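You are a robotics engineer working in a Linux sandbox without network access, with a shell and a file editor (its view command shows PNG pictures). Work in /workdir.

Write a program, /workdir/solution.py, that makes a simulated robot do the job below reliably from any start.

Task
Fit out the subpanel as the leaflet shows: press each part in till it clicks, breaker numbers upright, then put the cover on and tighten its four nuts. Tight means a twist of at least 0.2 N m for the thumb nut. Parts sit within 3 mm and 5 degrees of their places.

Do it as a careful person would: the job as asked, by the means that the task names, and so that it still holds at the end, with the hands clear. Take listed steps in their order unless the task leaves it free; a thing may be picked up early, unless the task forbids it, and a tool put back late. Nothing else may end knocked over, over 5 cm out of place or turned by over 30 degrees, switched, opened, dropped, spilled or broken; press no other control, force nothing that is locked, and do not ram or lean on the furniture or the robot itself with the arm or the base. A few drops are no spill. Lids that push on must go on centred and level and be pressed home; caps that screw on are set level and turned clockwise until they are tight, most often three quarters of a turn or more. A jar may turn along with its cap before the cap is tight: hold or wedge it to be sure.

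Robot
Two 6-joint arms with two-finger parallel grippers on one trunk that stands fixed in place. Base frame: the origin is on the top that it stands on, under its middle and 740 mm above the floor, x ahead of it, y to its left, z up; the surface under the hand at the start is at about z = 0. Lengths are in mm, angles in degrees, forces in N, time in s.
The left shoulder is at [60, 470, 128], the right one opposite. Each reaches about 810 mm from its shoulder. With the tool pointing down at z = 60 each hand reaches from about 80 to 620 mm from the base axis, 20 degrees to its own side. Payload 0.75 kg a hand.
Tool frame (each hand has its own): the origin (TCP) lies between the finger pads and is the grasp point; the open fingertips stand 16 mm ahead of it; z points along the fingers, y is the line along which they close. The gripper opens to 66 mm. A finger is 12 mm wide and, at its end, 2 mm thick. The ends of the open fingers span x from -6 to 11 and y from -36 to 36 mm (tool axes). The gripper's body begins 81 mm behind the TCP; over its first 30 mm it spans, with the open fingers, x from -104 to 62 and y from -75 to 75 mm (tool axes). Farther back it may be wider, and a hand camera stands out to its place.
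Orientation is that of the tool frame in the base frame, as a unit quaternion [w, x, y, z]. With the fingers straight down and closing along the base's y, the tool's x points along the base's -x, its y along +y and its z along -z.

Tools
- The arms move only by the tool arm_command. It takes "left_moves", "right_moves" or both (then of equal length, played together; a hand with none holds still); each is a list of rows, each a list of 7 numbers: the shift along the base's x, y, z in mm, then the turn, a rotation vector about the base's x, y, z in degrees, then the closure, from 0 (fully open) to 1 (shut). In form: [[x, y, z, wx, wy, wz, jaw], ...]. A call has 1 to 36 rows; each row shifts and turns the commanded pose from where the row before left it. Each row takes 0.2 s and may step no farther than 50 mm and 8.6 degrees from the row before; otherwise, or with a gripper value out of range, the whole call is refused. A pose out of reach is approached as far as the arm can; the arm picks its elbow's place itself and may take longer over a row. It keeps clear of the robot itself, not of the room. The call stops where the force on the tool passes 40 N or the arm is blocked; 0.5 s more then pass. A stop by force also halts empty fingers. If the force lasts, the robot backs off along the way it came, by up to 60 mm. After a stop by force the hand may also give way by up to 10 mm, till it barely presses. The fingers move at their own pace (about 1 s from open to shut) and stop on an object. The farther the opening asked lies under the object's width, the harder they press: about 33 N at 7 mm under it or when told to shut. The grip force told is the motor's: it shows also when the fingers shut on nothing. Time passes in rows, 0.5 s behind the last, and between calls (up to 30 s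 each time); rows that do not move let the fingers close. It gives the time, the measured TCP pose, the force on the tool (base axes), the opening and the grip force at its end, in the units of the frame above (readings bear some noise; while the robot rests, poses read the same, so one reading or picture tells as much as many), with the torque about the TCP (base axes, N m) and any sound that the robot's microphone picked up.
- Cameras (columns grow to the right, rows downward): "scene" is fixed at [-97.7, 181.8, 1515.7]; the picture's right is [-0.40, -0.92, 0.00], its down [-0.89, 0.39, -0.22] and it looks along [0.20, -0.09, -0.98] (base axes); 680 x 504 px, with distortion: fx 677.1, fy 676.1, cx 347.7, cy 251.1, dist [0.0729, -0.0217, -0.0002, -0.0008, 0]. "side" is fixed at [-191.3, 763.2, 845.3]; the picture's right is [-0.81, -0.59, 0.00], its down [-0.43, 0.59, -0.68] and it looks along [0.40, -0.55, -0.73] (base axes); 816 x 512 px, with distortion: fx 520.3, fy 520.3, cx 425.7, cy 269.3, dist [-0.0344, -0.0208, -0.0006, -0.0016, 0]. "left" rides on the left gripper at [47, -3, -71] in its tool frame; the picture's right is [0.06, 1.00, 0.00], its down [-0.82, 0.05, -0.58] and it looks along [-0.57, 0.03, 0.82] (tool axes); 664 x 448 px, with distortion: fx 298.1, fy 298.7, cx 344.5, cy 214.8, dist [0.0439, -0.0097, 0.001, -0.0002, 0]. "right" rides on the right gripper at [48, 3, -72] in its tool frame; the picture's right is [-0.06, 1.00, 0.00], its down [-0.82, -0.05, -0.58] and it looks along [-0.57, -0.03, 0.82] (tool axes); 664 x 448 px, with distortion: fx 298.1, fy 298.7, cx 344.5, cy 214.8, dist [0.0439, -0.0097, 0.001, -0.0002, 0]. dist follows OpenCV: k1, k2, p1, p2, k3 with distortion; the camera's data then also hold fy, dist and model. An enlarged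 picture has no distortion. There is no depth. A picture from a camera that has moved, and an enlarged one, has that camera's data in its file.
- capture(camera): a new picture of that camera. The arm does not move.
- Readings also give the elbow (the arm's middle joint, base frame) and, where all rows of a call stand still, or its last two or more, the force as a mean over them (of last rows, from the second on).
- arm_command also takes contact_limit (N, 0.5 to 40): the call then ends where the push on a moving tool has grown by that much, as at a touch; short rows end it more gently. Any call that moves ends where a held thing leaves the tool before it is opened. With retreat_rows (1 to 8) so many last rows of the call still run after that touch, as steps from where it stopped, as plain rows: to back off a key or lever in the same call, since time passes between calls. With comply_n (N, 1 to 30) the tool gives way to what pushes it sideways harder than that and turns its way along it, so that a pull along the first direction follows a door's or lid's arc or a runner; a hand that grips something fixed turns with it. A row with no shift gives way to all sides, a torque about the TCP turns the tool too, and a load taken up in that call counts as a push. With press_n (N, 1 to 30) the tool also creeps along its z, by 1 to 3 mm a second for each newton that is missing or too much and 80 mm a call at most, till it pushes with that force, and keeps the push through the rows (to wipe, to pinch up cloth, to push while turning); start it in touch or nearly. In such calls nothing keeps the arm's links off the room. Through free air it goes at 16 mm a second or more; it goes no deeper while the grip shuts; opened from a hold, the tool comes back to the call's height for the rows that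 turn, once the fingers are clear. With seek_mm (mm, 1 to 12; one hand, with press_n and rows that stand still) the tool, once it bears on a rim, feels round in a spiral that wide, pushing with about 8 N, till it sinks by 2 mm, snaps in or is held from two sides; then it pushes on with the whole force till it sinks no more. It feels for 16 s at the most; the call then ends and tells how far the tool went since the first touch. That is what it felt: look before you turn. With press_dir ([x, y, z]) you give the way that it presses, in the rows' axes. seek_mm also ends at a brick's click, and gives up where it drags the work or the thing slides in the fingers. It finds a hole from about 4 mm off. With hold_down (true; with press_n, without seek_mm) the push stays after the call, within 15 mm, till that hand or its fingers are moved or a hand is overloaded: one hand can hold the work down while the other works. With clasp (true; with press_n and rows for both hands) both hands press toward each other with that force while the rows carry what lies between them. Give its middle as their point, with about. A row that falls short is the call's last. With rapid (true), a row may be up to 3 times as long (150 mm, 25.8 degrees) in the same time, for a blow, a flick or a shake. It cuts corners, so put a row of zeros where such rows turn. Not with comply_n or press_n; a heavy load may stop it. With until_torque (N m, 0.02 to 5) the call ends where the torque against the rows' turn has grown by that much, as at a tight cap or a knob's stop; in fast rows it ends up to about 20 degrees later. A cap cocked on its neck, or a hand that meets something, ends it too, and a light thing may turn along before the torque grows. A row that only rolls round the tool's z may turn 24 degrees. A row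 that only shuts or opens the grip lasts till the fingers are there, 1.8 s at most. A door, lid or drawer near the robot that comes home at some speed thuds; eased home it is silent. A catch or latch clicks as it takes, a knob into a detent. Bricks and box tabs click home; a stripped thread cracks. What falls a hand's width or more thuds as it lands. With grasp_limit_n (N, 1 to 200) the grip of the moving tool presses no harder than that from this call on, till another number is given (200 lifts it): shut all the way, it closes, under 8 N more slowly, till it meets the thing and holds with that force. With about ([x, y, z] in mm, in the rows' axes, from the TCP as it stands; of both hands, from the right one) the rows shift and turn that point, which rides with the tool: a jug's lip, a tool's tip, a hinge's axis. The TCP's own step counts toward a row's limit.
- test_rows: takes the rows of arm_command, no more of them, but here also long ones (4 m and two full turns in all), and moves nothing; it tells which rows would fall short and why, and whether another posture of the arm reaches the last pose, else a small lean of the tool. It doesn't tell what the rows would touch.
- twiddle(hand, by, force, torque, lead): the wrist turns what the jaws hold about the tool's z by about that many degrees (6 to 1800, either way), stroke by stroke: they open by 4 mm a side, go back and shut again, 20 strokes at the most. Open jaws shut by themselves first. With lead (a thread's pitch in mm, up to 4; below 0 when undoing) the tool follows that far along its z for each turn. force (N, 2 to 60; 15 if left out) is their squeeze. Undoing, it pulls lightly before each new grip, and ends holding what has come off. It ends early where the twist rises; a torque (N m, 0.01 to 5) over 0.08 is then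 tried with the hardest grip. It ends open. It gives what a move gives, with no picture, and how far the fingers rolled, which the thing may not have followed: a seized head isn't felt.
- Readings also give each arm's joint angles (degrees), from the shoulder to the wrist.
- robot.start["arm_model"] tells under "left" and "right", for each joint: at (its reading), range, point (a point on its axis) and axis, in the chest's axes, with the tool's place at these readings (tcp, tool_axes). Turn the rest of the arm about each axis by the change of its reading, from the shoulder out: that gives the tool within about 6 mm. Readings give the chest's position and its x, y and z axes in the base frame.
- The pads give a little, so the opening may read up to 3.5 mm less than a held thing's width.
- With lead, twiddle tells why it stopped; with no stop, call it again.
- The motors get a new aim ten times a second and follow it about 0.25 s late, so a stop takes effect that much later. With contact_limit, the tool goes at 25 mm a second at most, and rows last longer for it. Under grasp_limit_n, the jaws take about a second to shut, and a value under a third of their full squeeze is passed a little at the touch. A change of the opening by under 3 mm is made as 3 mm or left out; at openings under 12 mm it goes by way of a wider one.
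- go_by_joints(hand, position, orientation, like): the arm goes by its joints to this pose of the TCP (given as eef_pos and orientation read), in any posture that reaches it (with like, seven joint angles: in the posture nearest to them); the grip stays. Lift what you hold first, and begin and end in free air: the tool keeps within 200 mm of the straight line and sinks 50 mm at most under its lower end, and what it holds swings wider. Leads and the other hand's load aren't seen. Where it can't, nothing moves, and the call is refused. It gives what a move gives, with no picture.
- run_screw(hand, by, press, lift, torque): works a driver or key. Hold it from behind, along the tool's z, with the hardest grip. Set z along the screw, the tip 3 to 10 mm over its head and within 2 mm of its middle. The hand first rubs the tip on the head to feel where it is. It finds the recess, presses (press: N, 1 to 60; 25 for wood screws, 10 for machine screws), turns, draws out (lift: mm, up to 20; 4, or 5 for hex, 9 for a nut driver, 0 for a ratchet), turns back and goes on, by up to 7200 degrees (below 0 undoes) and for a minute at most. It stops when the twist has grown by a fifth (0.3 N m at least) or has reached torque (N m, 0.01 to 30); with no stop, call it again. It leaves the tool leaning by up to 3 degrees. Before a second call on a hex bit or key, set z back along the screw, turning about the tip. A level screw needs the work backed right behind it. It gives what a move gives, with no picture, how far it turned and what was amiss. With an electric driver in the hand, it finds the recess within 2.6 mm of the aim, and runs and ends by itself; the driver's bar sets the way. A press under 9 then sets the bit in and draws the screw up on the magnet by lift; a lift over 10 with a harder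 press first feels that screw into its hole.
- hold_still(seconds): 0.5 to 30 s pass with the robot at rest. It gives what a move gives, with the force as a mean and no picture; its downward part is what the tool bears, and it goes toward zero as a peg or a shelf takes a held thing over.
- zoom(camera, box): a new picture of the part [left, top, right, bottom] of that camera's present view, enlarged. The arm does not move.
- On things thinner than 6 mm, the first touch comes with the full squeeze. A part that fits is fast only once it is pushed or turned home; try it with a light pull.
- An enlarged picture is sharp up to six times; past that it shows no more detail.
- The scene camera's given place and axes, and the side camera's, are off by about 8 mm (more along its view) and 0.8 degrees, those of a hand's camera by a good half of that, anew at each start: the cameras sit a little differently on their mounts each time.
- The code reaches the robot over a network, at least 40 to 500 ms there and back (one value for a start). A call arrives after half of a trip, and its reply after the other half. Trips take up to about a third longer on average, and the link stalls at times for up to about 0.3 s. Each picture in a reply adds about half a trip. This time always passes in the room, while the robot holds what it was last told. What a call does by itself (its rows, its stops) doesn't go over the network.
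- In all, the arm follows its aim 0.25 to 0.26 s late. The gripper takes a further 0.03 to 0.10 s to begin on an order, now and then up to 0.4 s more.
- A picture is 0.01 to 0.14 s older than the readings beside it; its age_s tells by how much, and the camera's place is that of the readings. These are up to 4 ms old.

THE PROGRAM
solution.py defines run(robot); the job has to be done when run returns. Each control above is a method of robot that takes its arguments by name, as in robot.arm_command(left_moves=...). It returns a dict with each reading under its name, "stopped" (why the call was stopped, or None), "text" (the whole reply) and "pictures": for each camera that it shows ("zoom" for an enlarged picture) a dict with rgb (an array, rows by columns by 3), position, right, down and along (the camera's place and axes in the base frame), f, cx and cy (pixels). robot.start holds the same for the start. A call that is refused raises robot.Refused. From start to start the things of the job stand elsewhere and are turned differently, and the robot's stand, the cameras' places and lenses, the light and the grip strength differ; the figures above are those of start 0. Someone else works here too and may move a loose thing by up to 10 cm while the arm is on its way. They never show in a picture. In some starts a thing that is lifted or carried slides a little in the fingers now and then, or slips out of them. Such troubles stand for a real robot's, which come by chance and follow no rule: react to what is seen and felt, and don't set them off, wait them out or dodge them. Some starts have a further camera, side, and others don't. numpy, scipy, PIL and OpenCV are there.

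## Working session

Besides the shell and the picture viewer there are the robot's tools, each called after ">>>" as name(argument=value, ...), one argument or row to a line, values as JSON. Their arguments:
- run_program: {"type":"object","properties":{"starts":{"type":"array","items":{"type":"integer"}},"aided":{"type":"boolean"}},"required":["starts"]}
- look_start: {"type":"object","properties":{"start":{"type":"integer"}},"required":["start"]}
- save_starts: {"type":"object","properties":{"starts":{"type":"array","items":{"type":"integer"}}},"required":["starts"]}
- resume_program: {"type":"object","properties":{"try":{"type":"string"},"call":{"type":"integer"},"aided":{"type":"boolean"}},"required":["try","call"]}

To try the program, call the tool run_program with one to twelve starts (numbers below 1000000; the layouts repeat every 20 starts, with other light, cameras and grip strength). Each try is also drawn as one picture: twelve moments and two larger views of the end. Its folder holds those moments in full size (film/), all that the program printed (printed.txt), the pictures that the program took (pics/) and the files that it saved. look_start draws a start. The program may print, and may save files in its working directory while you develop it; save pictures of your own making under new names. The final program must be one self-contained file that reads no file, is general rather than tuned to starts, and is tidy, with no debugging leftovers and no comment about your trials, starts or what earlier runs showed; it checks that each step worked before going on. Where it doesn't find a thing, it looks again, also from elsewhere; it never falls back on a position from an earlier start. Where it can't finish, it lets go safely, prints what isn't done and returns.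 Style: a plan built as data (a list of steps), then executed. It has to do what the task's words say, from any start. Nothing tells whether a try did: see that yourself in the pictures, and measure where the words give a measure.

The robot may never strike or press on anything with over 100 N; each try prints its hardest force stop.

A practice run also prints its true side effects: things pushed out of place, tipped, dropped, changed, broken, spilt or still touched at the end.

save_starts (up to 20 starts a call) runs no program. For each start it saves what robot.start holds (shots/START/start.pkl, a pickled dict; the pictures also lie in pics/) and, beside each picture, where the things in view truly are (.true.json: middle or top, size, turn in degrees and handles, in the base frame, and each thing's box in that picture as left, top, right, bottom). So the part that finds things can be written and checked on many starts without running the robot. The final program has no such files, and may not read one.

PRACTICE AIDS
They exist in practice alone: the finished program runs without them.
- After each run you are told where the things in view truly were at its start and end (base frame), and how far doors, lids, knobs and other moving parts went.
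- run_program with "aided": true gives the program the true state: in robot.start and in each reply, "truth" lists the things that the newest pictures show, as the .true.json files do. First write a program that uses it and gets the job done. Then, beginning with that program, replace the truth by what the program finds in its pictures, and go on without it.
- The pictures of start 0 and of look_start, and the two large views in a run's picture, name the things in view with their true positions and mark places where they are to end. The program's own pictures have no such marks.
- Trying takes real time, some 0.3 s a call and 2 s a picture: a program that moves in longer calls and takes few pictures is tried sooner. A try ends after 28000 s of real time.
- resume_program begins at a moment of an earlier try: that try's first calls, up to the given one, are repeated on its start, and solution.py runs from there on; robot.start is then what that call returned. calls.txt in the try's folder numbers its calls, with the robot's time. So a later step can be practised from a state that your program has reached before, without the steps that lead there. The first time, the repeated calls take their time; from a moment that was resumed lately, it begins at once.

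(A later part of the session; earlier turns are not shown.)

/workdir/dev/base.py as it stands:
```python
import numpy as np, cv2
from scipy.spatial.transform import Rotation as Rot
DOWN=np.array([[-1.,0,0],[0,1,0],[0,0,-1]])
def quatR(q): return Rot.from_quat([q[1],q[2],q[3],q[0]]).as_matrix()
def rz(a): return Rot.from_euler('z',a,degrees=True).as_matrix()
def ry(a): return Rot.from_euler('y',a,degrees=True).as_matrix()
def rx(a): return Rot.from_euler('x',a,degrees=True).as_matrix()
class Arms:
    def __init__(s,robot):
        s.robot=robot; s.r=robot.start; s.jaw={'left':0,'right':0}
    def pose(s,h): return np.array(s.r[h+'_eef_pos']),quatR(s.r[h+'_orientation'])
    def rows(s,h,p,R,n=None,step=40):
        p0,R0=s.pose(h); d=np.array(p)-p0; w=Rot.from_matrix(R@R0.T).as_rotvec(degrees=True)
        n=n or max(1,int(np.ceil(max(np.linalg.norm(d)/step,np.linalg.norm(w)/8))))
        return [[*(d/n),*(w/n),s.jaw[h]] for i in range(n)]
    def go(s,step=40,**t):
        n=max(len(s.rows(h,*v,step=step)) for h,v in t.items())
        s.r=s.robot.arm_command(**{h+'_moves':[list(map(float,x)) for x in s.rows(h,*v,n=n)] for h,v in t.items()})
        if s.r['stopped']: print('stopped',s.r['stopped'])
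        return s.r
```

>>> run_program(
  starts=[10,11,12,13,14,15,16,17,18,19],
  aided=true,
)

```text
start 10: the program ran to its end; ended at 10 s after 13 calls; force stops 0; side effects: none; picture: runs/005_start10/film.png
truly, at the start (base frame, mm): panel cover middle [316.0, 433.0, 13.0], turned -81.0 degrees; cable bushing middle [450.0, -141.0, 11.0], turned -88.0 degrees; cable bushing middle [508.0, -258.0, 11.0], turned -96.0 degrees; cable bushing middle [514.0, -320.0, 11.0], turned -77.0 degrees; neutral bar middle [264.0, -301.0, 13.0], turned -16.0 degrees; ground bar middle [372.0, -403.0, 13.0], turned -14.0 degrees; lug cover middle [460.0, -345.0, 12.0], turned -83.0 degrees; lug cover middle [585.0, -343.0, 12.0], turned -53.0 degrees; double breaker middle [380.0, -297.0, 35.0], turned -76.0 degrees; red breaker middle [140.0, -317.0, 35.0], turned -63.0 degrees; blue breaker middle [379.0, -214.0, 35.0], turned -94.0 degrees; yellow breaker middle [152.0, -83.0, 35.0], turned -88.0 degrees; red breaker middle [172.0, -146.0, 35.0], turned -106.0 degrees; red breaker middle [182.0, -220.0, 35.0], turned -77.0 degrees; blue breaker middle [373.0, -157.0, 35.0], turned -111.0 degrees; thumb nut middle [535.0, 292.0, 8.0], turned -93.0 degrees
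truly, at the end (base frame, mm): panel cover middle [316.0, 433.0, 13.0], turned -81.0 degrees; cable bushing middle [450.0, -141.0, 11.0], turned -88.0 degrees; cable bushing middle [508.0, -258.0, 11.0], turned -96.0 degrees; cable bushing middle [514.0, -320.0, 11.0], turned -77.0 degrees; neutral bar middle [264.0, -301.0, 13.0], turned -16.0 degrees; ground bar middle [372.0, -403.0, 13.0], turned -14.0 degrees; lug cover middle [460.0, -345.0, 12.0], turned -83.0 degrees; lug cover middle [585.0, -343.0, 12.0], turned -53.0 degrees; double breaker middle [380.0, -297.0, 35.0], turned -76.0 degrees; red breaker middle [140.0, -317.0, 35.0], turned -63.0 degrees; blue breaker middle [379.0, -214.0, 35.0], turned -94.0 degrees; yellow breaker middle [152.0, -83.0, 35.0], turned -88.0 degrees; red breaker middle [172.0, -146.0, 35.0], turned -106.0 degrees; red breaker middle [182.0, -220.0, 35.0], turned -77.0 degrees; blue breaker middle [373.0, -157.0, 35.0], turned -111.0 degrees; thumb nut middle [535.0, 292.0, 8.0], turned -93.0 degrees

start 11: the program ran to its end; ended at 10 s after 13 calls; force stops 0; side effects: none; picture: runs/005_start11/film.png
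truly, at the start (base frame, mm): panel cover middle [291.0, 440.0, 13.0], turned -84.0 degrees; cable bushing middle [385.0, -114.0, 11.0], turned -81.0 degrees; cable bushing middle [455.0, -177.0, 11.0], turned -90.0 degrees; cable bushing middle [503.0, -237.0, 11.0], turned -71.0 degrees; neutral bar middle [216.0, -371.0, 13.0], turned -2.0 degrees; ground bar middle [329.0, -364.0, 13.0], turned -25.0 degrees; lug cover middle [466.0, -318.0, 12.0], turned -87.0 degrees; lug cover middle [424.0, -326.0, 12.0], turned -93.0 degrees; double breaker middle [327.0, -261.0, 35.0], turned -121.0 degrees; red breaker middle [108.0, -184.0, 35.0], turned -54.0 degrees; blue breaker middle [306.0, -157.0, 35.0], turned -91.0 degrees; yellow breaker middle [205.0, -112.0, 35.0], turned -109.0 degrees; red breaker middle [205.0, -252.0, 35.0], turned -80.0 degrees; red breaker middle [99.0, -49.0, 35.0], turned -121.0 degrees; blue breaker middle [304.0, -103.0, 35.0], turned -91.0 degrees; thumb nut middle [460.0, 342.0, 8.0], turned -102.0 degrees
truly, at the end (base frame, mm): panel cover middle [291.0, 440.0, 13.0], turned -84.0 degrees; cable bushing middle [385.0, -114.0, 11.0], turned -81.0 degrees; cable bushing middle [455.0, -177.0, 11.0], turned -90.0 degrees; cable bushing middle [503.0, -237.0, 11.0], turned -71.0 degrees; neutral bar middle [216.0, -371.0, 13.0], turned -2.0 degrees; ground bar middle [329.0, -364.0, 13.0], turned -25.0 degrees; lug cover middle [466.0, -318.0, 12.0], turned -87.0 degrees; lug cover middle [424.0, -326.0, 12.0], turned -93.0 degrees; double breaker middle [327.0, -261.0, 35.0], turned -121.0 degrees; red breaker middle [108.0, -184.0, 35.0], turned -54.0 degrees; blue breaker middle [306.0, -157.0, 35.0], turned -91.0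 degrees; yellow breaker middle [205.0, -112.0, 35.0], turned -109.0 degrees; red breaker middle [205.0, -252.0, 35.0], turned -80.0 degrees; red breaker middle [99.0, -49.0, 35.0], turned -121.0 degrees; blue breaker middle [304.0, -103.0, 35.0], turned -91.0 degrees; thumb nut middle [460.0, 342.0, 8.0], turned -102.0 degrees

start 12: the program ran to its end; ended at 14 s after 13 calls; force stops 0; side effects: none; picture: runs/005_start12/film.png
truly, at the start (base frame, mm): panel cover middle [319.0, 413.0, 13.0], turned -77.0 degrees; cable bushing middle [541.0, -161.0, 11.0], turned -115.0 degrees; cable bushing middle [463.0, -161.0, 11.0], turned -81.0 degrees; cable bushing middle [557.0, -224.0, 11.0], turned -85.0 degrees; neutral bar middle [226.0, -303.0, 13.0], turned 7.0 degrees; ground bar middle [265.0, -389.0, 13.0], turned 18.0 degrees; lug cover middle [512.0, -290.0, 12.0], turned -75.0 degrees; lug cover middle [457.0, -287.0, 12.0], turned -67.0 degrees; double breaker middle [366.0, -281.0, 35.0], turned -92.0 degrees; red breaker middle [136.0, -309.0, 35.0], turned -55.0 degrees; blue breaker middle [376.0, -213.0, 35.0], turned -101.0 degrees; yellow breaker middle [227.0, -149.0, 35.0], turned -95.0 degrees; red breaker middle [123.0, -145.0, 35.0], turned -100.0 degrees; red breaker middle [269.0, -247.0, 35.0], turned -100.0 degrees; blue breaker middle [355.0, -152.0, 35.0], turned -83.0 degrees; thumb nut middle [502.0, 224.0, 8.0], turned -96.0 degrees
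truly, at the end (base frame, mm): panel cover middle [319.0, 413.0, 13.0], turned -77.0 degrees; cable bushing middle [541.0, -161.0, 11.0], turned -115.0 degrees; cable bushing middle [463.0, -161.0, 11.0], turned -81.0 degrees; cable bushing middle [557.0, -224.0, 11.0], turned -85.0 degrees; neutral bar middle [226.0, -303.0, 13.0], turned 7.0 degrees; ground bar middle [265.0, -389.0, 13.0], turned 18.0 degrees; lug cover middle [512.0, -290.0, 12.0], turned -75.0 degrees; lug cover middle [457.0, -287.0, 12.0], turned -67.0 degrees; double breaker middle [366.0, -281.0, 35.0], turned -92.0 degrees; red breaker middle [136.0, -309.0, 35.0], turned -55.0 degrees; blue breaker middle [376.0, -213.0, 35.0], turned -101.0 degrees; yellow breaker middle [227.0, -149.0, 35.0], turned -95.0 degrees; red breaker middle [123.0, -145.0, 35.0], turned -100.0 degrees; red breaker middle [269.0, -247.0, 35.0], turned -100.0 degrees; blue breaker middle [355.0, -152.0, 35.0], turned -83.0 degrees; thumb nut middle [502.0, 224.0, 8.0], turned -96.0 degrees

start 13: the program ran to its end; ended at 7 s after 13 calls; force stops 0; side effects: none; picture: runs/005_start13/film.png
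truly, at the start (base frame, mm): panel cover middle [306.0, 506.0, 13.0], turned -85.0 degrees; cable bushing middle [499.0, -16.0, 11.0], turned -84.0 degrees; cable bushing middle [476.0, -78.0, 11.0], turned -57.0 degrees; cable bushing middle [554.0, -136.0, 11.0], turned -112.0 degrees; neutral bar middle [136.0, -267.0, 13.0], turned -1.0 degrees; ground bar middle [241.0, -266.0, 13.0], turned -37.0 degrees; lug cover middle [525.0, -190.0, 12.0], turned -60.0 degrees; lug cover middle [385.0, -323.0, 12.0], turned -90.0 degrees; double breaker middle [368.0, -214.0, 35.0], turned -98.0 degrees; red breaker middle [133.0, -117.0, 35.0], turned -73.0 degrees; blue breaker middle [349.0, -121.0, 35.0], turned -119.0 degrees; yellow breaker middle [226.0, -45.0, 35.0], turned -117.0 degrees; red breaker middle [263.0, -193.0, 35.0], turned -88.0 degrees; red breaker middle [232.0, -124.0, 35.0], turned -102.0 degrees; blue breaker middle [353.0, -51.0, 35.0], turned -86.0 degrees; thumb nut middle [502.0, 368.0, 8.0], turned -95.0 degrees
truly, at the end (base frame, mm): panel cover middle [306.0, 506.0, 13.0], turned -85.0 degrees; cable bushing middle [499.0, -16.0, 11.0], turned -84.0 degrees; cable bushing middle [476.0, -78.0, 11.0], turned -57.0 degrees; cable bushing middle [554.0, -136.0, 11.0], turned -112.0 degrees; neutral bar middle [136.0, -267.0, 13.0], turned -1.0 degrees; ground bar middle [241.0, -266.0, 13.0], turned -37.0 degrees; lug cover middle [525.0, -190.0, 12.0], turned -60.0 degrees; lug cover middle [385.0, -323.0, 12.0], turned -90.0 degrees; double breaker middle [368.0, -214.0, 35.0], turned -98.0 degrees; red breaker middle [133.0, -117.0, 35.0], turned -73.0 degrees; blue breaker middle [349.0, -121.0, 35.0], turned -119.0 degrees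; yellow breaker middle [226.0, -45.0, 35.0], turned -117.0 degrees; red breaker middle [263.0, -193.0, 35.0], turned -88.0 degrees; red breaker middle [232.0, -124.0, 35.0], turned -102.0 degrees; blue breaker middle [353.0, -51.0, 35.0], turned -86.0 degrees; thumb nut middle [502.0, 368.0, 8.0], turned -95.0 degrees

start 14: the program ran to its end; ended at 8 s after 13 calls; force stops 0; side effects: none; picture: runs/005_start14/film.png
truly, at the start (base frame, mm): panel cover middle [287.0, 436.0, 13.0], turned -96.0 degrees; cable bushing middle [436.0, -118.0, 11.0], turned -97.0 degrees; cable bushing middle [426.0, -189.0, 11.0], turned -72.0 degrees; cable bushing middle [421.0, -248.0, 11.0], turned -104.0 degrees; neutral bar middle [182.0, -364.0, 13.0], turned 32.0 degrees; ground bar middle [297.0, -333.0, 13.0], turned -21.0 degrees; lug cover middle [409.0, -298.0, 12.0], turned -101.0 degrees; lug cover middle [453.0, -351.0, 12.0], turned -57.0 degrees; double breaker middle [309.0, -238.0, 35.0], turned -96.0 degrees; red breaker middle [198.0, -283.0, 35.0], turned -92.0 degrees; blue breaker middle [297.0, -156.0, 35.0], turned -96.0 degrees; yellow breaker middle [203.0, -114.0, 35.0], turned -96.0 degrees; red breaker middle [89.0, -134.0, 35.0], turned -122.0 degrees; red breaker middle [203.0, -217.0, 35.0], turned -72.0 degrees; blue breaker middle [300.0, -99.0, 35.0], turned -84.0 degrees; thumb nut middle [540.0, 289.0, 8.0], turned -91.0 degrees
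truly, at the end (base frame, mm): panel cover middle [287.0, 436.0, 13.0], turned -96.0 degrees; cable bushing middle [436.0, -118.0, 11.0], turned -97.0 degrees; cable bushing middle [426.0, -189.0, 11.0], turned -72.0 degrees; cable bushing middle [421.0, -248.0, 11.0], turned -104.0 degrees; neutral bar middle [182.0, -364.0, 13.0], turned 32.0 degrees; ground bar middle [297.0, -333.0, 13.0], turned -21.0 degrees; lug cover middle [409.0, -298.0, 12.0], turned -101.0 degrees; lug cover middle [453.0, -351.0, 12.0], turned -57.0 degrees; double breaker middle [309.0, -238.0, 35.0], turned -96.0 degrees; red breaker middle [198.0, -283.0, 35.0], turned -92.0 degrees; blue breaker middle [297.0, -156.0, 35.0], turned -96.0 degrees; yellow breaker middle [203.0, -114.0, 35.0], turned -96.0 degrees; red breaker middle [89.0, -134.0, 35.0], turned -122.0 degrees; red breaker middle [203.0, -217.0, 35.0], turned -72.0 degrees; blue breaker middle [300.0, -99.0, 35.0], turned -84.0 degrees; thumb nut middle [540.0, 289.0, 8.0], turned -91.0 degrees

start 15: the program ran to its end; ended at 10 s after 13 calls; force stops 0; side effects: none; picture: runs/005_start15/film.png
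truly, at the start (base frame, mm): panel cover middle [280.0, 375.0, 13.0], turned -90.0 degrees; cable bushing middle [479.0, -164.0, 11.0], turned -69.0 degrees; cable bushing middle [540.0, -166.0, 11.0], turned -93.0 degrees; cable bushing middle [481.0, -294.0, 11.0], turned -56.0 degrees; neutral bar middle [246.0, -373.0, 13.0], turned -10.0 degrees; ground bar middle [329.0, -415.0, 13.0], turned 22.0 degrees; lug cover middle [556.0, -311.0, 12.0], turned -78.0 degrees; lug cover middle [539.0, -380.0, 12.0], turned -85.0 degrees; double breaker middle [361.0, -298.0, 35.0], turned -89.0 degrees; red breaker middle [153.0, -329.0, 35.0], turned -101.0 degrees; blue breaker middle [378.0, -229.0, 35.0], turned -81.0 degrees; yellow breaker middle [165.0, -132.0, 35.0], turned -84.0 degrees; red breaker middle [271.0, -166.0, 35.0], turned -87.0 degrees; red breaker middle [165.0, -215.0, 35.0], turned -59.0 degrees; blue breaker middle [379.0, -175.0, 35.0], turned -91.0 degrees; thumb nut middle [509.0, 162.0, 8.0], turned -67.0 degrees
truly, at the end (base frame, mm): panel cover middle [280.0, 375.0, 13.0], turned -90.0 degrees; cable bushing middle [479.0, -164.0, 11.0], turned -69.0 degrees; cable bushing middle [540.0, -166.0, 11.0], turned -93.0 degrees; cable bushing middle [481.0, -294.0, 11.0], turned -56.0 degrees; neutral bar middle [246.0, -373.0, 13.0], turned -10.0 degrees; ground bar middle [329.0, -415.0, 13.0], turned 22.0 degrees; lug cover middle [556.0, -311.0, 12.0], turned -78.0 degrees; lug cover middle [539.0, -380.0, 12.0], turned -85.0 degrees; double breaker middle [361.0, -298.0, 35.0], turned -89.0 degrees; red breaker middle [153.0, -329.0, 35.0], turned -101.0 degrees; blue breaker middle [378.0, -229.0, 35.0], turned -81.0 degrees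; yellow breaker middle [165.0, -132.0, 35.0], turned -84.0 degrees; red breaker middle [271.0, -166.0, 35.0], turned -87.0 degrees; red breaker middle [165.0, -215.0, 35.0], turned -59.0 degrees; blue breaker middle [379.0, -175.0, 35.0], turned -91.0 degrees; thumb nut middle [509.0, 162.0, 8.0], turned -67.0 degrees

start 16: the program ran to its end; ended at 11 s after 13 calls; force stops 0; side effects: none; picture: runs/005_start16/film.png
truly, at the start (base frame, mm): panel cover middle [325.0, 408.0, 13.0], turned -103.0 degrees; cable bushing middle [499.0, -150.0, 11.0], turned -128.0 degrees; cable bushing middle [513.0, -236.0, 11.0], turned -106.0 degrees; cable bushing middle [491.0, -294.0, 11.0], turned -69.0 degrees; neutral bar middle [272.0, -395.0, 13.0], turned 23.0 degrees; ground bar middle [392.0, -407.0, 13.0], turned 9.0 degrees; lug cover middle [358.0, -355.0, 12.0], turned -60.0 degrees; lug cover middle [514.0, -387.0, 12.0], turned -96.0 degrees; double breaker middle [376.0, -288.0, 35.0], turned -85.0 degrees; red breaker middle [201.0, -328.0, 35.0], turned -71.0 degrees; blue breaker middle [377.0, -209.0, 35.0], turned -82.0 degrees; yellow breaker middle [149.0, -147.0, 35.0], turned -83.0 degrees; red breaker middle [130.0, -231.0, 35.0], turned -74.0 degrees; red breaker middle [241.0, -249.0, 35.0], turned -126.0 degrees; blue breaker middle [377.0, -157.0, 35.0], turned -86.0 degrees; thumb nut middle [529.0, 221.0, 8.0], turned -101.0 degrees
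truly, at the end (base frame, mm): panel cover middle [325.0, 408.0, 13.0], turned -103.0 degrees; cable bushing middle [499.0, -150.0, 11.0], turned -128.0 degrees; cable bushing middle [513.0, -236.0, 11.0], turned -106.0 degrees; cable bushing middle [491.0, -294.0, 11.0], turned -69.0 degrees; neutral bar middle [272.0, -395.0, 13.0], turned 23.0 degrees; ground bar middle [392.0, -407.0, 13.0], turned 9.0 degrees; lug cover middle [358.0, -355.0, 12.0], turned -60.0 degrees; lug cover middle [514.0, -387.0, 12.0], turned -96.0 degrees; double breaker middle [376.0, -288.0, 35.0], turned -85.0 degrees; red breaker middle [201.0, -328.0, 35.0], turned -71.0 degrees; blue breaker middle [377.0, -209.0, 35.0], turned -82.0 degrees; yellow breaker middle [149.0, -147.0, 35.0], turned -83.0 degrees; red breaker middle [130.0, -231.0, 35.0], turned -74.0 degrees; red breaker middle [241.0, -249.0, 35.0], turned -126.0 degrees; blue breaker middle [377.0, -157.0, 35.0], turned -86.0 degrees; thumb nut middle [529.0, 221.0, 8.0], turned -101.0 degrees

start 17: the program ran to its end; ended at 10 s after 13 calls; force stops 0; side effects: none; picture: runs/005_start17/film.png
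truly, at the start (base frame, mm): panel cover middle [293.0, 484.0, 13.0], turned -84.0 degrees; cable bushing middle [404.0, -120.0, 11.0], turned -115.0 degrees; cable bushing middle [383.0, -175.0, 11.0], turned -104.0 degrees; cable bushing middle [504.0, -232.0, 11.0], turned -56.0 degrees; neutral bar middle [170.0, -316.0, 13.0], turned -3.0 degrees; ground bar middle [283.0, -326.0, 13.0], turned 15.0 degrees; lug cover middle [472.0, -313.0, 12.0], turned -98.0 degrees; lug cover middle [348.0, -318.0, 12.0], turned -125.0 degrees; double breaker middle [320.0, -250.0, 35.0], turned -92.0 degrees; red breaker middle [132.0, -272.0, 35.0], turned -98.0 degrees; blue breaker middle [309.0, -183.0, 35.0], turned -107.0 degrees; yellow breaker middle [142.0, -78.0, 35.0], turned -107.0 degrees; red breaker middle [76.0, -173.0, 35.0], turned -122.0 degrees; red breaker middle [207.0, -171.0, 35.0], turned -107.0 degrees; blue breaker middle [326.0, -106.0, 35.0], turned -88.0 degrees; thumb nut middle [456.0, 353.0, 8.0], turned -81.0 degrees
truly, at the end (base frame, mm): panel cover middle [293.0, 484.0, 13.0], turned -84.0 degrees; cable bushing middle [404.0, -120.0, 11.0], turned -115.0 degrees; cable bushing middle [383.0, -175.0, 11.0], turned -104.0 degrees; cable bushing middle [504.0, -232.0, 11.0], turned -56.0 degrees; neutral bar middle [170.0, -316.0, 13.0], turned -3.0 degrees; ground bar middle [283.0, -326.0, 13.0], turned 15.0 degrees; lug cover middle [472.0, -313.0, 12.0], turned -98.0 degrees; lug cover middle [348.0, -318.0, 12.0], turned -125.0 degrees; double breaker middle [320.0, -250.0, 35.0], turned -92.0 degrees; red breaker middle [132.0, -272.0, 35.0], turned -98.0 degrees; blue breaker middle [309.0, -183.0, 35.0], turned -107.0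 degrees; yellow breaker middle [142.0, -78.0, 35.0], turned -107.0 degrees; red breaker middle [76.0, -173.0, 35.0], turned -122.0 degrees; red breaker middle [207.0, -171.0, 35.0], turned -107.0 degrees; blue breaker middle [326.0, -106.0, 35.0], turned -88.0 degrees; thumb nut middle [456.0, 353.0, 8.0], turned -81.0 degrees

start 18: the program ran to its end; ended at 7 s after 13 calls; force stops 0; side effects: none; picture: runs/005_start18/film.png
truly, at the start (base frame, mm): panel cover middle [306.0, 408.0, 13.0], turned -102.0 degrees; cable bushing middle [476.0, -152.0, 11.0], turned -79.0 degrees; cable bushing middle [531.0, -180.0, 11.0], turned -115.0 degrees; cable bushing middle [549.0, -274.0, 11.0], turned -76.0 degrees; neutral bar middle [208.0, -413.0, 13.0], turned -3.0 degrees; ground bar middle [339.0, -382.0, 13.0], turned 13.0 degrees; lug cover middle [503.0, -370.0, 12.0], turned -120.0 degrees; lug cover middle [341.0, -426.0, 12.0], turned -95.0 degrees; double breaker middle [383.0, -310.0, 35.0], turned -93.0 degrees; red breaker middle [158.0, -349.0, 35.0], turned -120.0 degrees; blue breaker middle [376.0, -235.0, 35.0], turned -74.0 degrees; yellow breaker middle [199.0, -158.0, 35.0], turned -82.0 degrees; red breaker middle [269.0, -283.0, 35.0], turned -61.0 degrees; red breaker middle [268.0, -218.0, 35.0], turned -95.0 degrees; blue breaker middle [374.0, -166.0, 35.0], turned -86.0 degrees; thumb nut middle [498.0, 261.0, 8.0], turned -64.0 degrees
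truly, at the end (base frame, mm): panel cover middle [306.0, 408.0, 13.0], turned -102.0 degrees; cable bushing middle [476.0, -152.0, 11.0], turned -79.0 degrees; cable bushing middle [531.0, -180.0, 11.0], turned -115.0 degrees; cable bushing middle [549.0, -274.0, 11.0], turned -76.0 degrees; neutral bar middle [208.0, -413.0, 13.0], turned -3.0 degrees; ground bar middle [339.0, -382.0, 13.0], turned 13.0 degrees; lug cover middle [503.0, -370.0, 12.0], turned -120.0 degrees; lug cover middle [341.0, -426.0, 12.0], turned -95.0 degrees; double breaker middle [383.0, -310.0, 35.0], turned -93.0 degrees; red breaker middle [158.0, -349.0, 35.0], turned -120.0 degrees; blue breaker middle [376.0, -235.0, 35.0], turned -74.0 degrees; yellow breaker middle [199.0, -158.0, 35.0], turned -82.0 degrees; red breaker middle [269.0, -283.0, 35.0], turned -61.0 degrees; red breaker middle [268.0, -218.0, 35.0], turned -95.0 degrees; blue breaker middle [374.0, -166.0, 35.0], turned -86.0 degrees; thumb nut middle [498.0, 261.0, 8.0], turned -64.0 degrees

start 19: the program ran to its end; ended at 11 s after 13 calls; force stops 0; side effects: none; picture: runs/005_start19/film.png
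truly, at the start (base frame, mm): panel cover middle [306.0, 526.0, 13.0], turned -101.0 degrees; cable bushing middle [509.0, 41.0, 11.0], turned -107.0 degrees; cable bushing middle [446.0, -68.0, 11.0], turned -108.0 degrees; cable bushing middle [513.0, -160.0, 11.0], turned -117.0 degrees; neutral bar middle [178.0, -289.0, 13.0], turned 20.0 degrees; ground bar middle [351.0, -264.0, 13.0], turned 1.0 degrees; lug cover middle [511.0, -251.0, 12.0], turned -76.0 degrees; lug cover middle [578.0, -247.0, 12.0], turned -97.0 degrees; double breaker middle [359.0, -184.0, 35.0], turned -106.0 degrees; red breaker middle [200.0, -225.0, 35.0], turned -104.0 degrees; blue breaker middle [349.0, -103.0, 35.0], turned -92.0 degrees; yellow breaker middle [132.0, -29.0, 35.0], turned -107.0 degrees; red breaker middle [253.0, -170.0, 35.0], turned -82.0 degrees; red breaker middle [239.0, -58.0, 35.0], turned -123.0 degrees; blue breaker middle [362.0, -45.0, 35.0], turned -98.0 degrees; thumb nut middle [533.0, 374.0, 8.0], turned -95.0 degrees
truly, at the end (base frame, mm): panel cover middle [306.0, 526.0, 13.0], turned -101.0 degrees; cable bushing middle [509.0, 41.0, 11.0], turned -107.0 degrees; cable bushing middle [446.0, -68.0, 11.0], turned -108.0 degrees; cable bushing middle [513.0, -160.0, 11.0], turned -117.0 degrees; neutral bar middle [178.0, -289.0, 13.0], turned 20.0 degrees; ground bar middle [351.0, -264.0, 13.0], turned 1.0 degrees; lug cover middle [511.0, -251.0, 12.0], turned -76.0 degrees; lug cover middle [578.0, -247.0, 12.0], turned -97.0 degrees; double breaker middle [359.0, -184.0, 35.0], turned -106.0 degrees; red breaker middle [200.0, -225.0, 35.0], turned -104.0 degrees; blue breaker middle [349.0, -103.0, 35.0], turned -92.0 degrees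; yellow breaker middle [132.0, -29.0, 35.0], turned -107.0 degrees; red breaker middle [253.0, -170.0, 35.0], turned -82.0 degrees; red breaker middle [239.0, -58.0, 35.0], turned -123.0 degrees; blue breaker middle [362.0, -45.0, 35.0], turned -98.0 degrees; thumb nut middle [533.0, 374.0, 8.0], turned -95.0 degrees
```

```bash
cd /workdir; cat > dev/vis.py <<'E'
import numpy as np, cv2, json, glob
def load(path):
    p=json.load(open(path.replace('.png','.json')))
    p={k:(np.array(v) if isinstance(v,list) else v) for k,v in p.items()}
    p['rgb']=cv2.imread(path)[:,:,::-1].copy(); return p
def camR(p):
    M=np.array([p['right'],p['down'],p['along']]); u,_,v=np.linalg.svd(M); return u@v
def proj(p,X):
    c=(np.asarray(X,float)-p['position'])@camR(p).T
    x=c[...,0]/c[...,2]; y=c[...,1]/c[...,2]
    if 'dist' in p:
        k1,k2,p1,p2,k3=p['dist']; r2=x*x+y*y; g=1+k1*r2+k2*r2*r2
        x,y=x*g+2*p1*x*y+p2*(r2+2*x*x),y*g+p1*(r2+2*y*y)+2*p2*x*y
    return np.stack([p['f']*x+p['cx'],p.get('fy',p['f'])*y+p['cy']],-1)
def ortho(pics,z,x0,x1,y0,y1,s):
    xs=np.arange(x1,x0,-1/s); ys=np.arange(y1,y0,-1/s)
    X=np.stack(np.broadcast_arrays(xs[:,None],ys[None,:],z),-1)
    out=np.zeros(X.shape,np.uint8)
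    for p in pics:
        uv=proj(p,X).astype(np.float32); h,w=p['rgb'].shape[:2]
        ok=(uv[...,0]>=0)&(uv[...,0]<=w-1)&(uv[...,1]>=0)&(uv[...,1]<=h-1)
        im=cv2.remap(p['rgb'],uv[...,0],uv[...,1],cv2.INTER_LINEAR); out[ok]=im[ok]
    return out
def survey(i):
    d=glob.glob(f'/workdir/runs/00[45]_start{i}')[0]
    return [load(f) for f in sorted(glob.glob(d+'/pics/*.png')) if '/000_' not in f], json.load(open(d+'/truth.json'))
def save(f,rgb): cv2.imwrite(f,rgb[:,:,::-1])
def grid(ims,n):
    H=max(i.shape[0] for i in ims);W=max(i.shape[1] for i in ims)
    ims=[cv2.copyMakeBorder(i,0,H-i.shape[0],0,W-i.shape[1],0) for i in ims]
    while len(ims)%n: ims.append(np.zeros_like(ims[0]))
    return np.vstack([np.hstack(ims[k:k+n]) for k in range(0,len(ims),n)])
E
cd dev; python3 - <<'E'
from vis import *
ims=[]
for i in range(20):
    P,t=survey(i)
    im=ortho(P,20,0,800,-700,700,0.28)
    for sy in (470,-470):
        cv2.circle(im,(int((700-sy)*.28),int((800-60)*.28)),int(590*.28),(255,0,255),1)
    cv2.putText(im,str(i),(5,20),0,.7,(255,255,0),2)
    ims.append(im)
save('/tmp/a.png',grid(ims,4))
E
```

```text
(no output)
```

View /tmp/a.png

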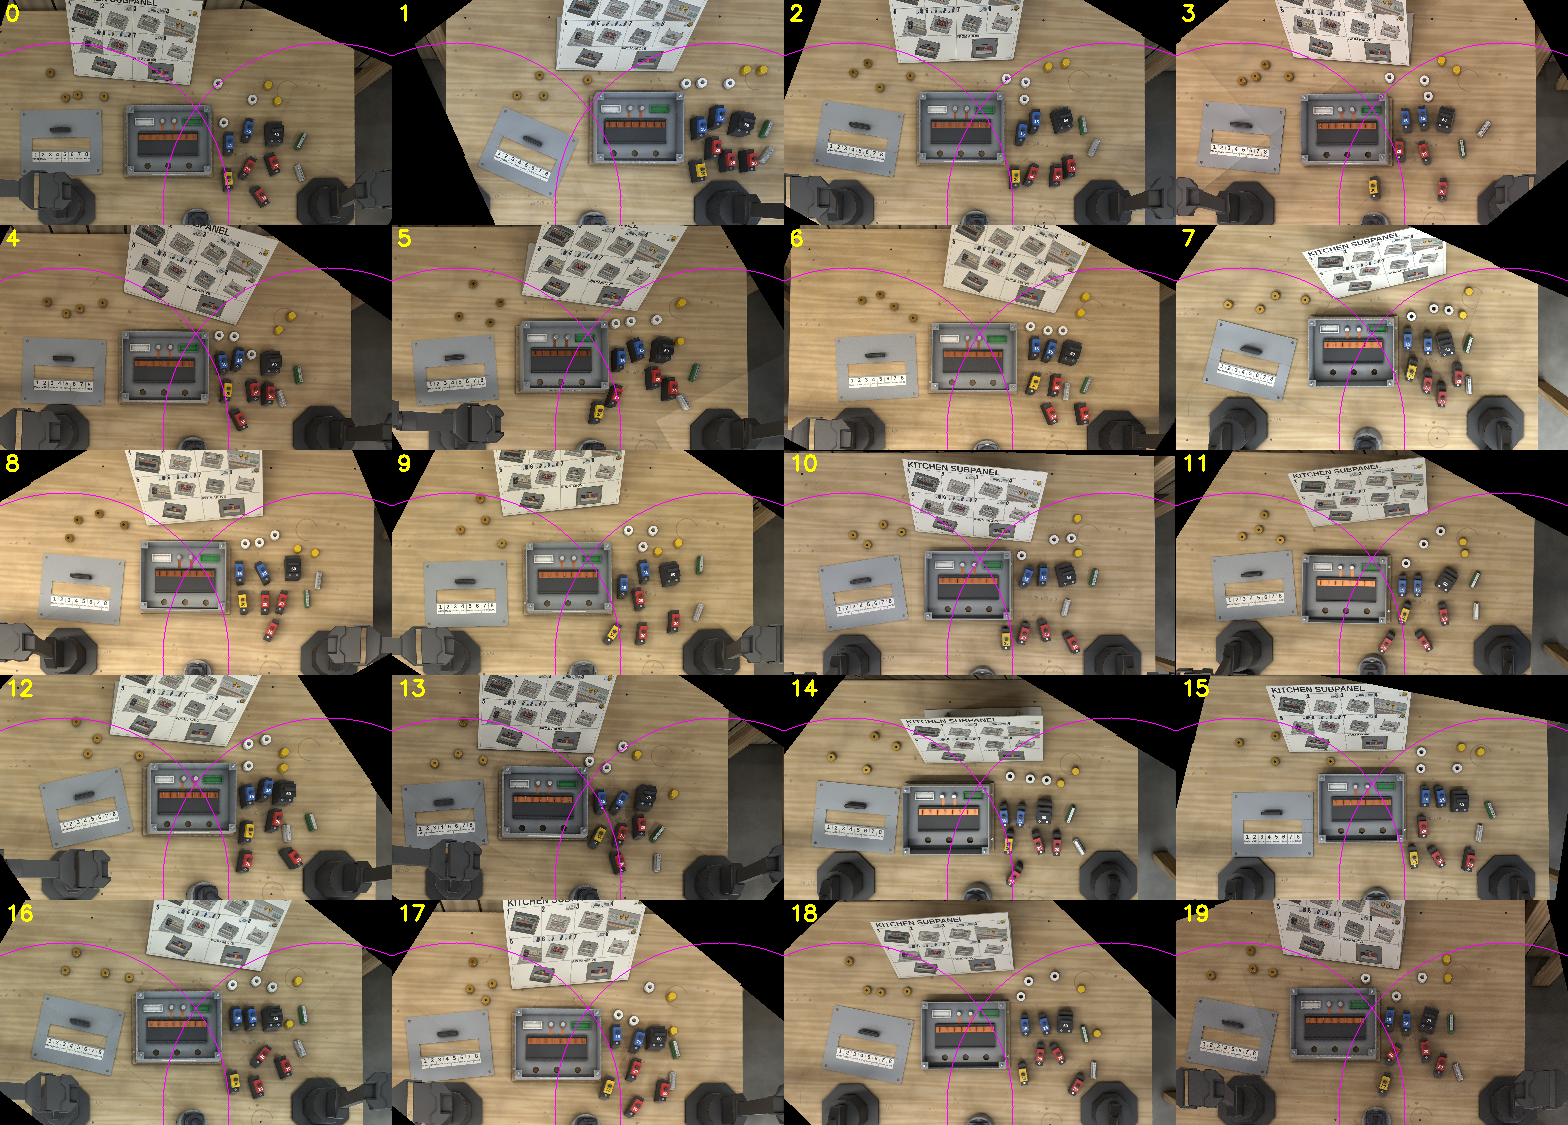

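```bash
cd /workdir
cat > solution.py <<'E'
import sys; sys.path.insert(0,'/workdir/dev')
from base import *
import json,pickle
def run(robot):
    a=Arms(robot); log=[]
    def view(h,p,R,zooms=()):
        a.go(**{h:(p,R)}); 
        r=robot.capture(camera=h)
        log.append({k:v for k,v in a.r.items() if k not in('pictures',)})
        for z in zooms: robot.zoom(camera=h,box=list(z))
    Q=[(0,0,332,224),(332,0,664,224)]
    H='right'
    view(H,[330,-470,250],DOWN)
    view(H,[300,-330,200],DOWN)
    view(H,[300,-165,230],DOWN)
    view(H,[260,-165,150],DOWN)
    view(H,[330,-165,150],DOWN)
    view(H,[330,-165,130],ry(20)@DOWN)
    view(H,[330,-240,130],rz(45)@DOWN)
    view(H,[330,-240,130],rz(90)@DOWN)
    view(H,[360,-140,130],rz(135)@DOWN)
    view(H,[400,-165,140],rz(180)@DOWN)
    view(H,[380,-165,140],rz(90)@DOWN)
    view(H,[380,-165,140],DOWN)
    view(H,[400,-165,90],DOWN)
    view(H,[400,-165,150],DOWN)
    view(H,[400,-400,150],DOWN)
    view(H,[490,-470,60],DOWN,[(200,60,464,238)])
    view(H,[470,-470,50],ry(-25)@DOWN,[(200,60,464,238)])
    view(H,[500,-570,50],ry(-25)@DOWN,[(200,60,464,238)])
    view(H,[460,-570,150],DOWN)
    view(H,[300,-615,80],DOWN)
    view(H,[300,-615,150],DOWN)
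    view(H,[300,-480,130],DOWN)
    view(H,[300,-480,130],rz(90)@DOWN)
    view(H,[300,-560,110],rz(90)@DOWN)
    view(H,[330,-470,250],DOWN)
    H='left'
    view(H,[300,230,200],DOWN)
    view(H,[290,230,80],DOWN)
    view(H,[290,230,80],rz(-70)@DOWN)
    view(H,[460,190,80],DOWN)
    view(H,[440,190,40],ry(-25)@DOWN,[(200,60,464,238)])
    pickle.dump(log,open('log.pkl','wb'))
E
```

```text
(no output)
```

>>> run_program(
  starts=[1],
)

```text
start 1: the program ran to its end; ended at 55 s after 64 calls; force stops 0; side effects: none; picture: runs/006_start1/film.png
truly, at the start (base frame, mm): panel cover middle [262.0, 230.0, 13.0], turned -113.0 degrees; cable bushing middle [505.0, -328.0, 11.0], turned -85.0 degrees; cable bushing middle [508.0, -384.0, 11.0], turned -105.0 degrees; cable bushing middle [506.0, -480.0, 11.0], turned -95.0 degrees; neutral bar middle [254.0, -615.0, 13.0], turned -35.0 degrees; ground bar middle [346.0, -613.0, 13.0], turned -23.0 degrees; lug cover middle [554.0, -539.0, 12.0], turned -82.0 degrees; lug cover middle [554.0, -597.0, 12.0], turned -119.0 degrees; double breaker middle [360.0, -515.0, 35.0], turned -101.0 degrees; red breaker middle [231.0, -538.0, 35.0], turned -85.0 degrees; blue breaker middle [384.0, -428.0, 35.0], turned -97.0 degrees; yellow breaker middle [195.0, -364.0, 35.0], turned -80.0 degrees; red breaker middle [232.0, -465.0, 35.0], turned -81.0 degrees; red breaker middle [275.0, -416.0, 35.0], turned -91.0 degrees; blue breaker middle [346.0, -366.0, 35.0], turned -87.0 degrees; thumb nut middle [521.0, 18.0, 8.0], turned -65.0 degrees
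truly, at the end (base frame, mm): panel cover middle [262.0, 230.0, 13.0], turned -113.0 degrees; cable bushing middle [505.0, -328.0, 11.0], turned -85.0 degrees; cable bushing middle [508.0, -384.0, 11.0], turned -105.0 degrees; cable bushing middle [506.0, -480.0, 11.0], turned -95.0 degrees; neutral bar middle [254.0, -615.0, 13.0], turned -35.0 degrees; ground bar middle [346.0, -613.0, 13.0], turned -23.0 degrees; lug cover middle [554.0, -539.0, 12.0], turned -82.0 degrees; lug cover middle [554.0, -597.0, 12.0], turned -119.0 degrees; double breaker middle [360.0, -515.0, 35.0], turned -101.0 degrees; red breaker middle [231.0, -538.0, 35.0], turned -85.0 degrees; blue breaker middle [384.0, -428.0, 35.0], turned -97.0 degrees; yellow breaker middle [195.0, -364.0, 35.0], turned -80.0 degrees; red breaker middle [232.0, -465.0, 35.0], turned -81.0 degrees; red breaker middle [275.0, -416.0, 35.0], turned -91.0 degrees; blue breaker middle [346.0, -366.0, 35.0], turned -87.0 degrees; thumb nut middle [521.0, 18.0, 8.0], turned -65.0 degrees
```

```bash
cd /workdir/dev; python3 - <<'E'
from vis import *
fs=[f for f in sorted(glob.glob('../runs/006_start1/pics/*.png')) if '/000_' not in f]
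print([f[-13:] for f in fs])
def lab(f):
    im=load(f)['rgb']; cv2.putText(im,f.split('/')[-1][:3],(5,440),0,.7,(255,255,0),2); return im
save('/tmp/a.png',grid([lab(fs[i]) for i in (2,3,4,7,9,12)],2))
save('/tmp/b.png',grid([lab(fs[i]) for i in (16,18,20,22,25,26)],2))
E
```

```text
['002_right.png', '004_right.png', '006_right.png', '009_right.png', '011_right.png', '013_right.png', '015_right.png', '018_right.png', '020_right.png', '022_right.png', '025_right.png', '027_right.png', '029_right.png', '032_right.png', '034_right.png', '036_right.png', '/037_zoom.png', '040_right.png', '/041_zoom.png', '043_right.png', '/044_zoom.png', '046_right.png', '048_right.png', '051_right.png', '053_right.png', '055_right.png', '058_right.png', '060_right.png', '/063_left.png', '/065_left.png', '/067_left.png', '/070_left.png', '/072_left.png', '/073_zoom.png']
```

View /tmp/a.png

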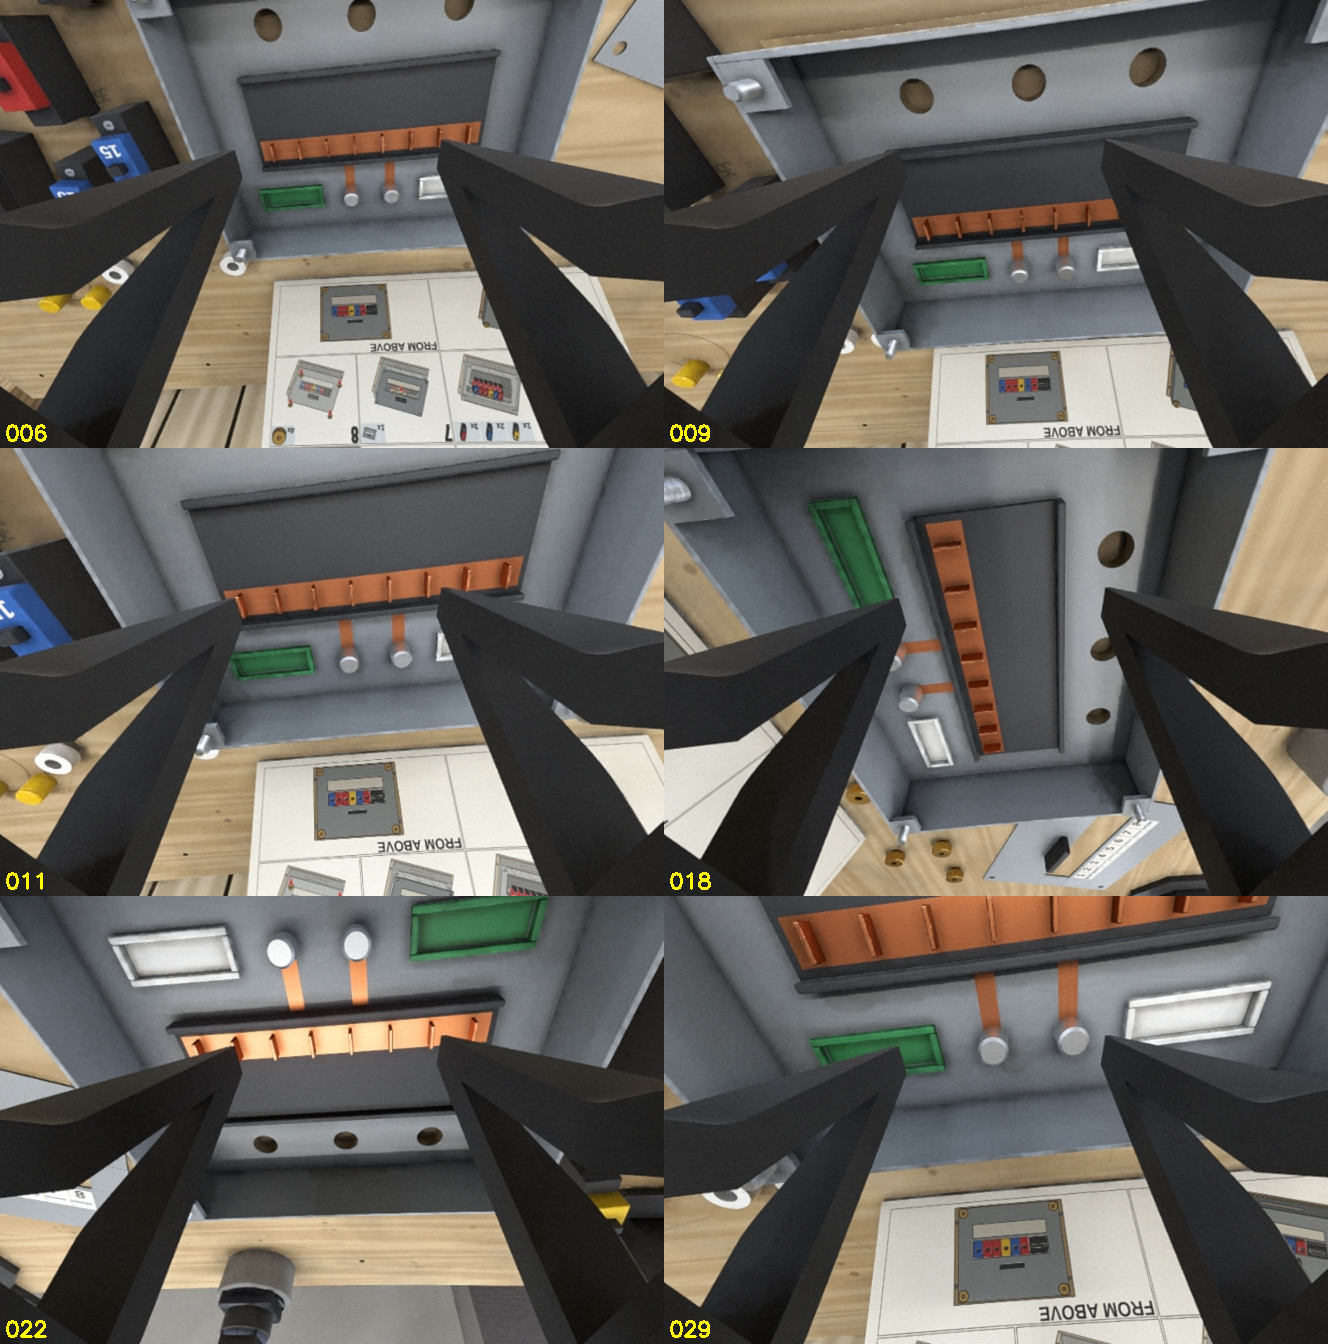

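View /tmp/b.png

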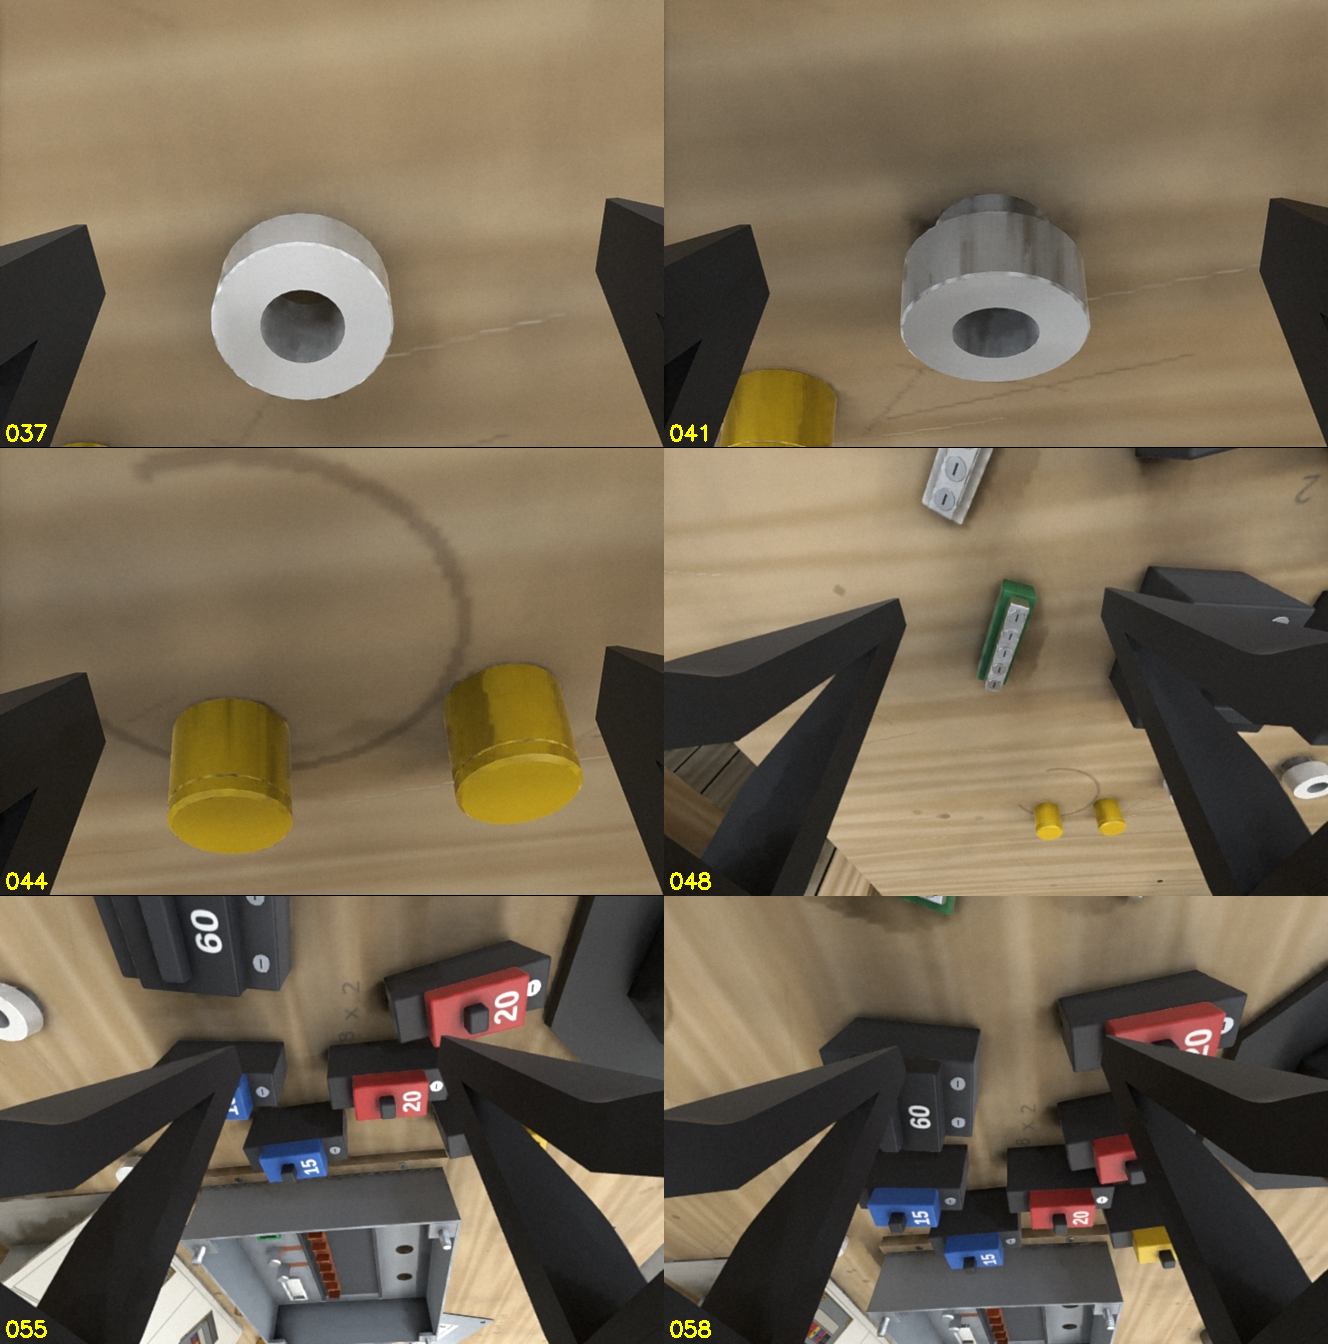

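```bash
cd /workdir
cat > solution.py <<'E'
import sys; sys.path.insert(0,'/workdir/dev')
from base import *
import json,pickle
def run(robot):
    a=Arms(robot); log=[]
    def snap():
        r=robot.zoom(camera='left',box=[212,40,476,240]); log.append({k:v for k,v in a.r.items() if k not in('pictures',)})
    L=rz(-90)@ry(-72)@DOWN
    a.go(left=([300,250,300],rz(-90)@DOWN),right=([300,-200,260],DOWN))
    a.go(left=([300,120,250],L))
    robot.capture(camera='left')
    snap()
    a.go(right=([300,-200,260],rz(90)@DOWN)); snap()
    a.jaw['right']=0.6
    a.go(right=([300,-200,260],rz(90)@DOWN)); snap(); robot.capture(camera='right')
    a.go(right=([300,-200,260],rz(-90)@DOWN)); snap(); robot.capture(camera='right')
    a.jaw['right']=1
    a.go(right=([300,-200,260],DOWN)); snap(); robot.capture(camera='right')
    pickle.dump(log,open('log.pkl','wb'))
E
```

```text
(no output)
```

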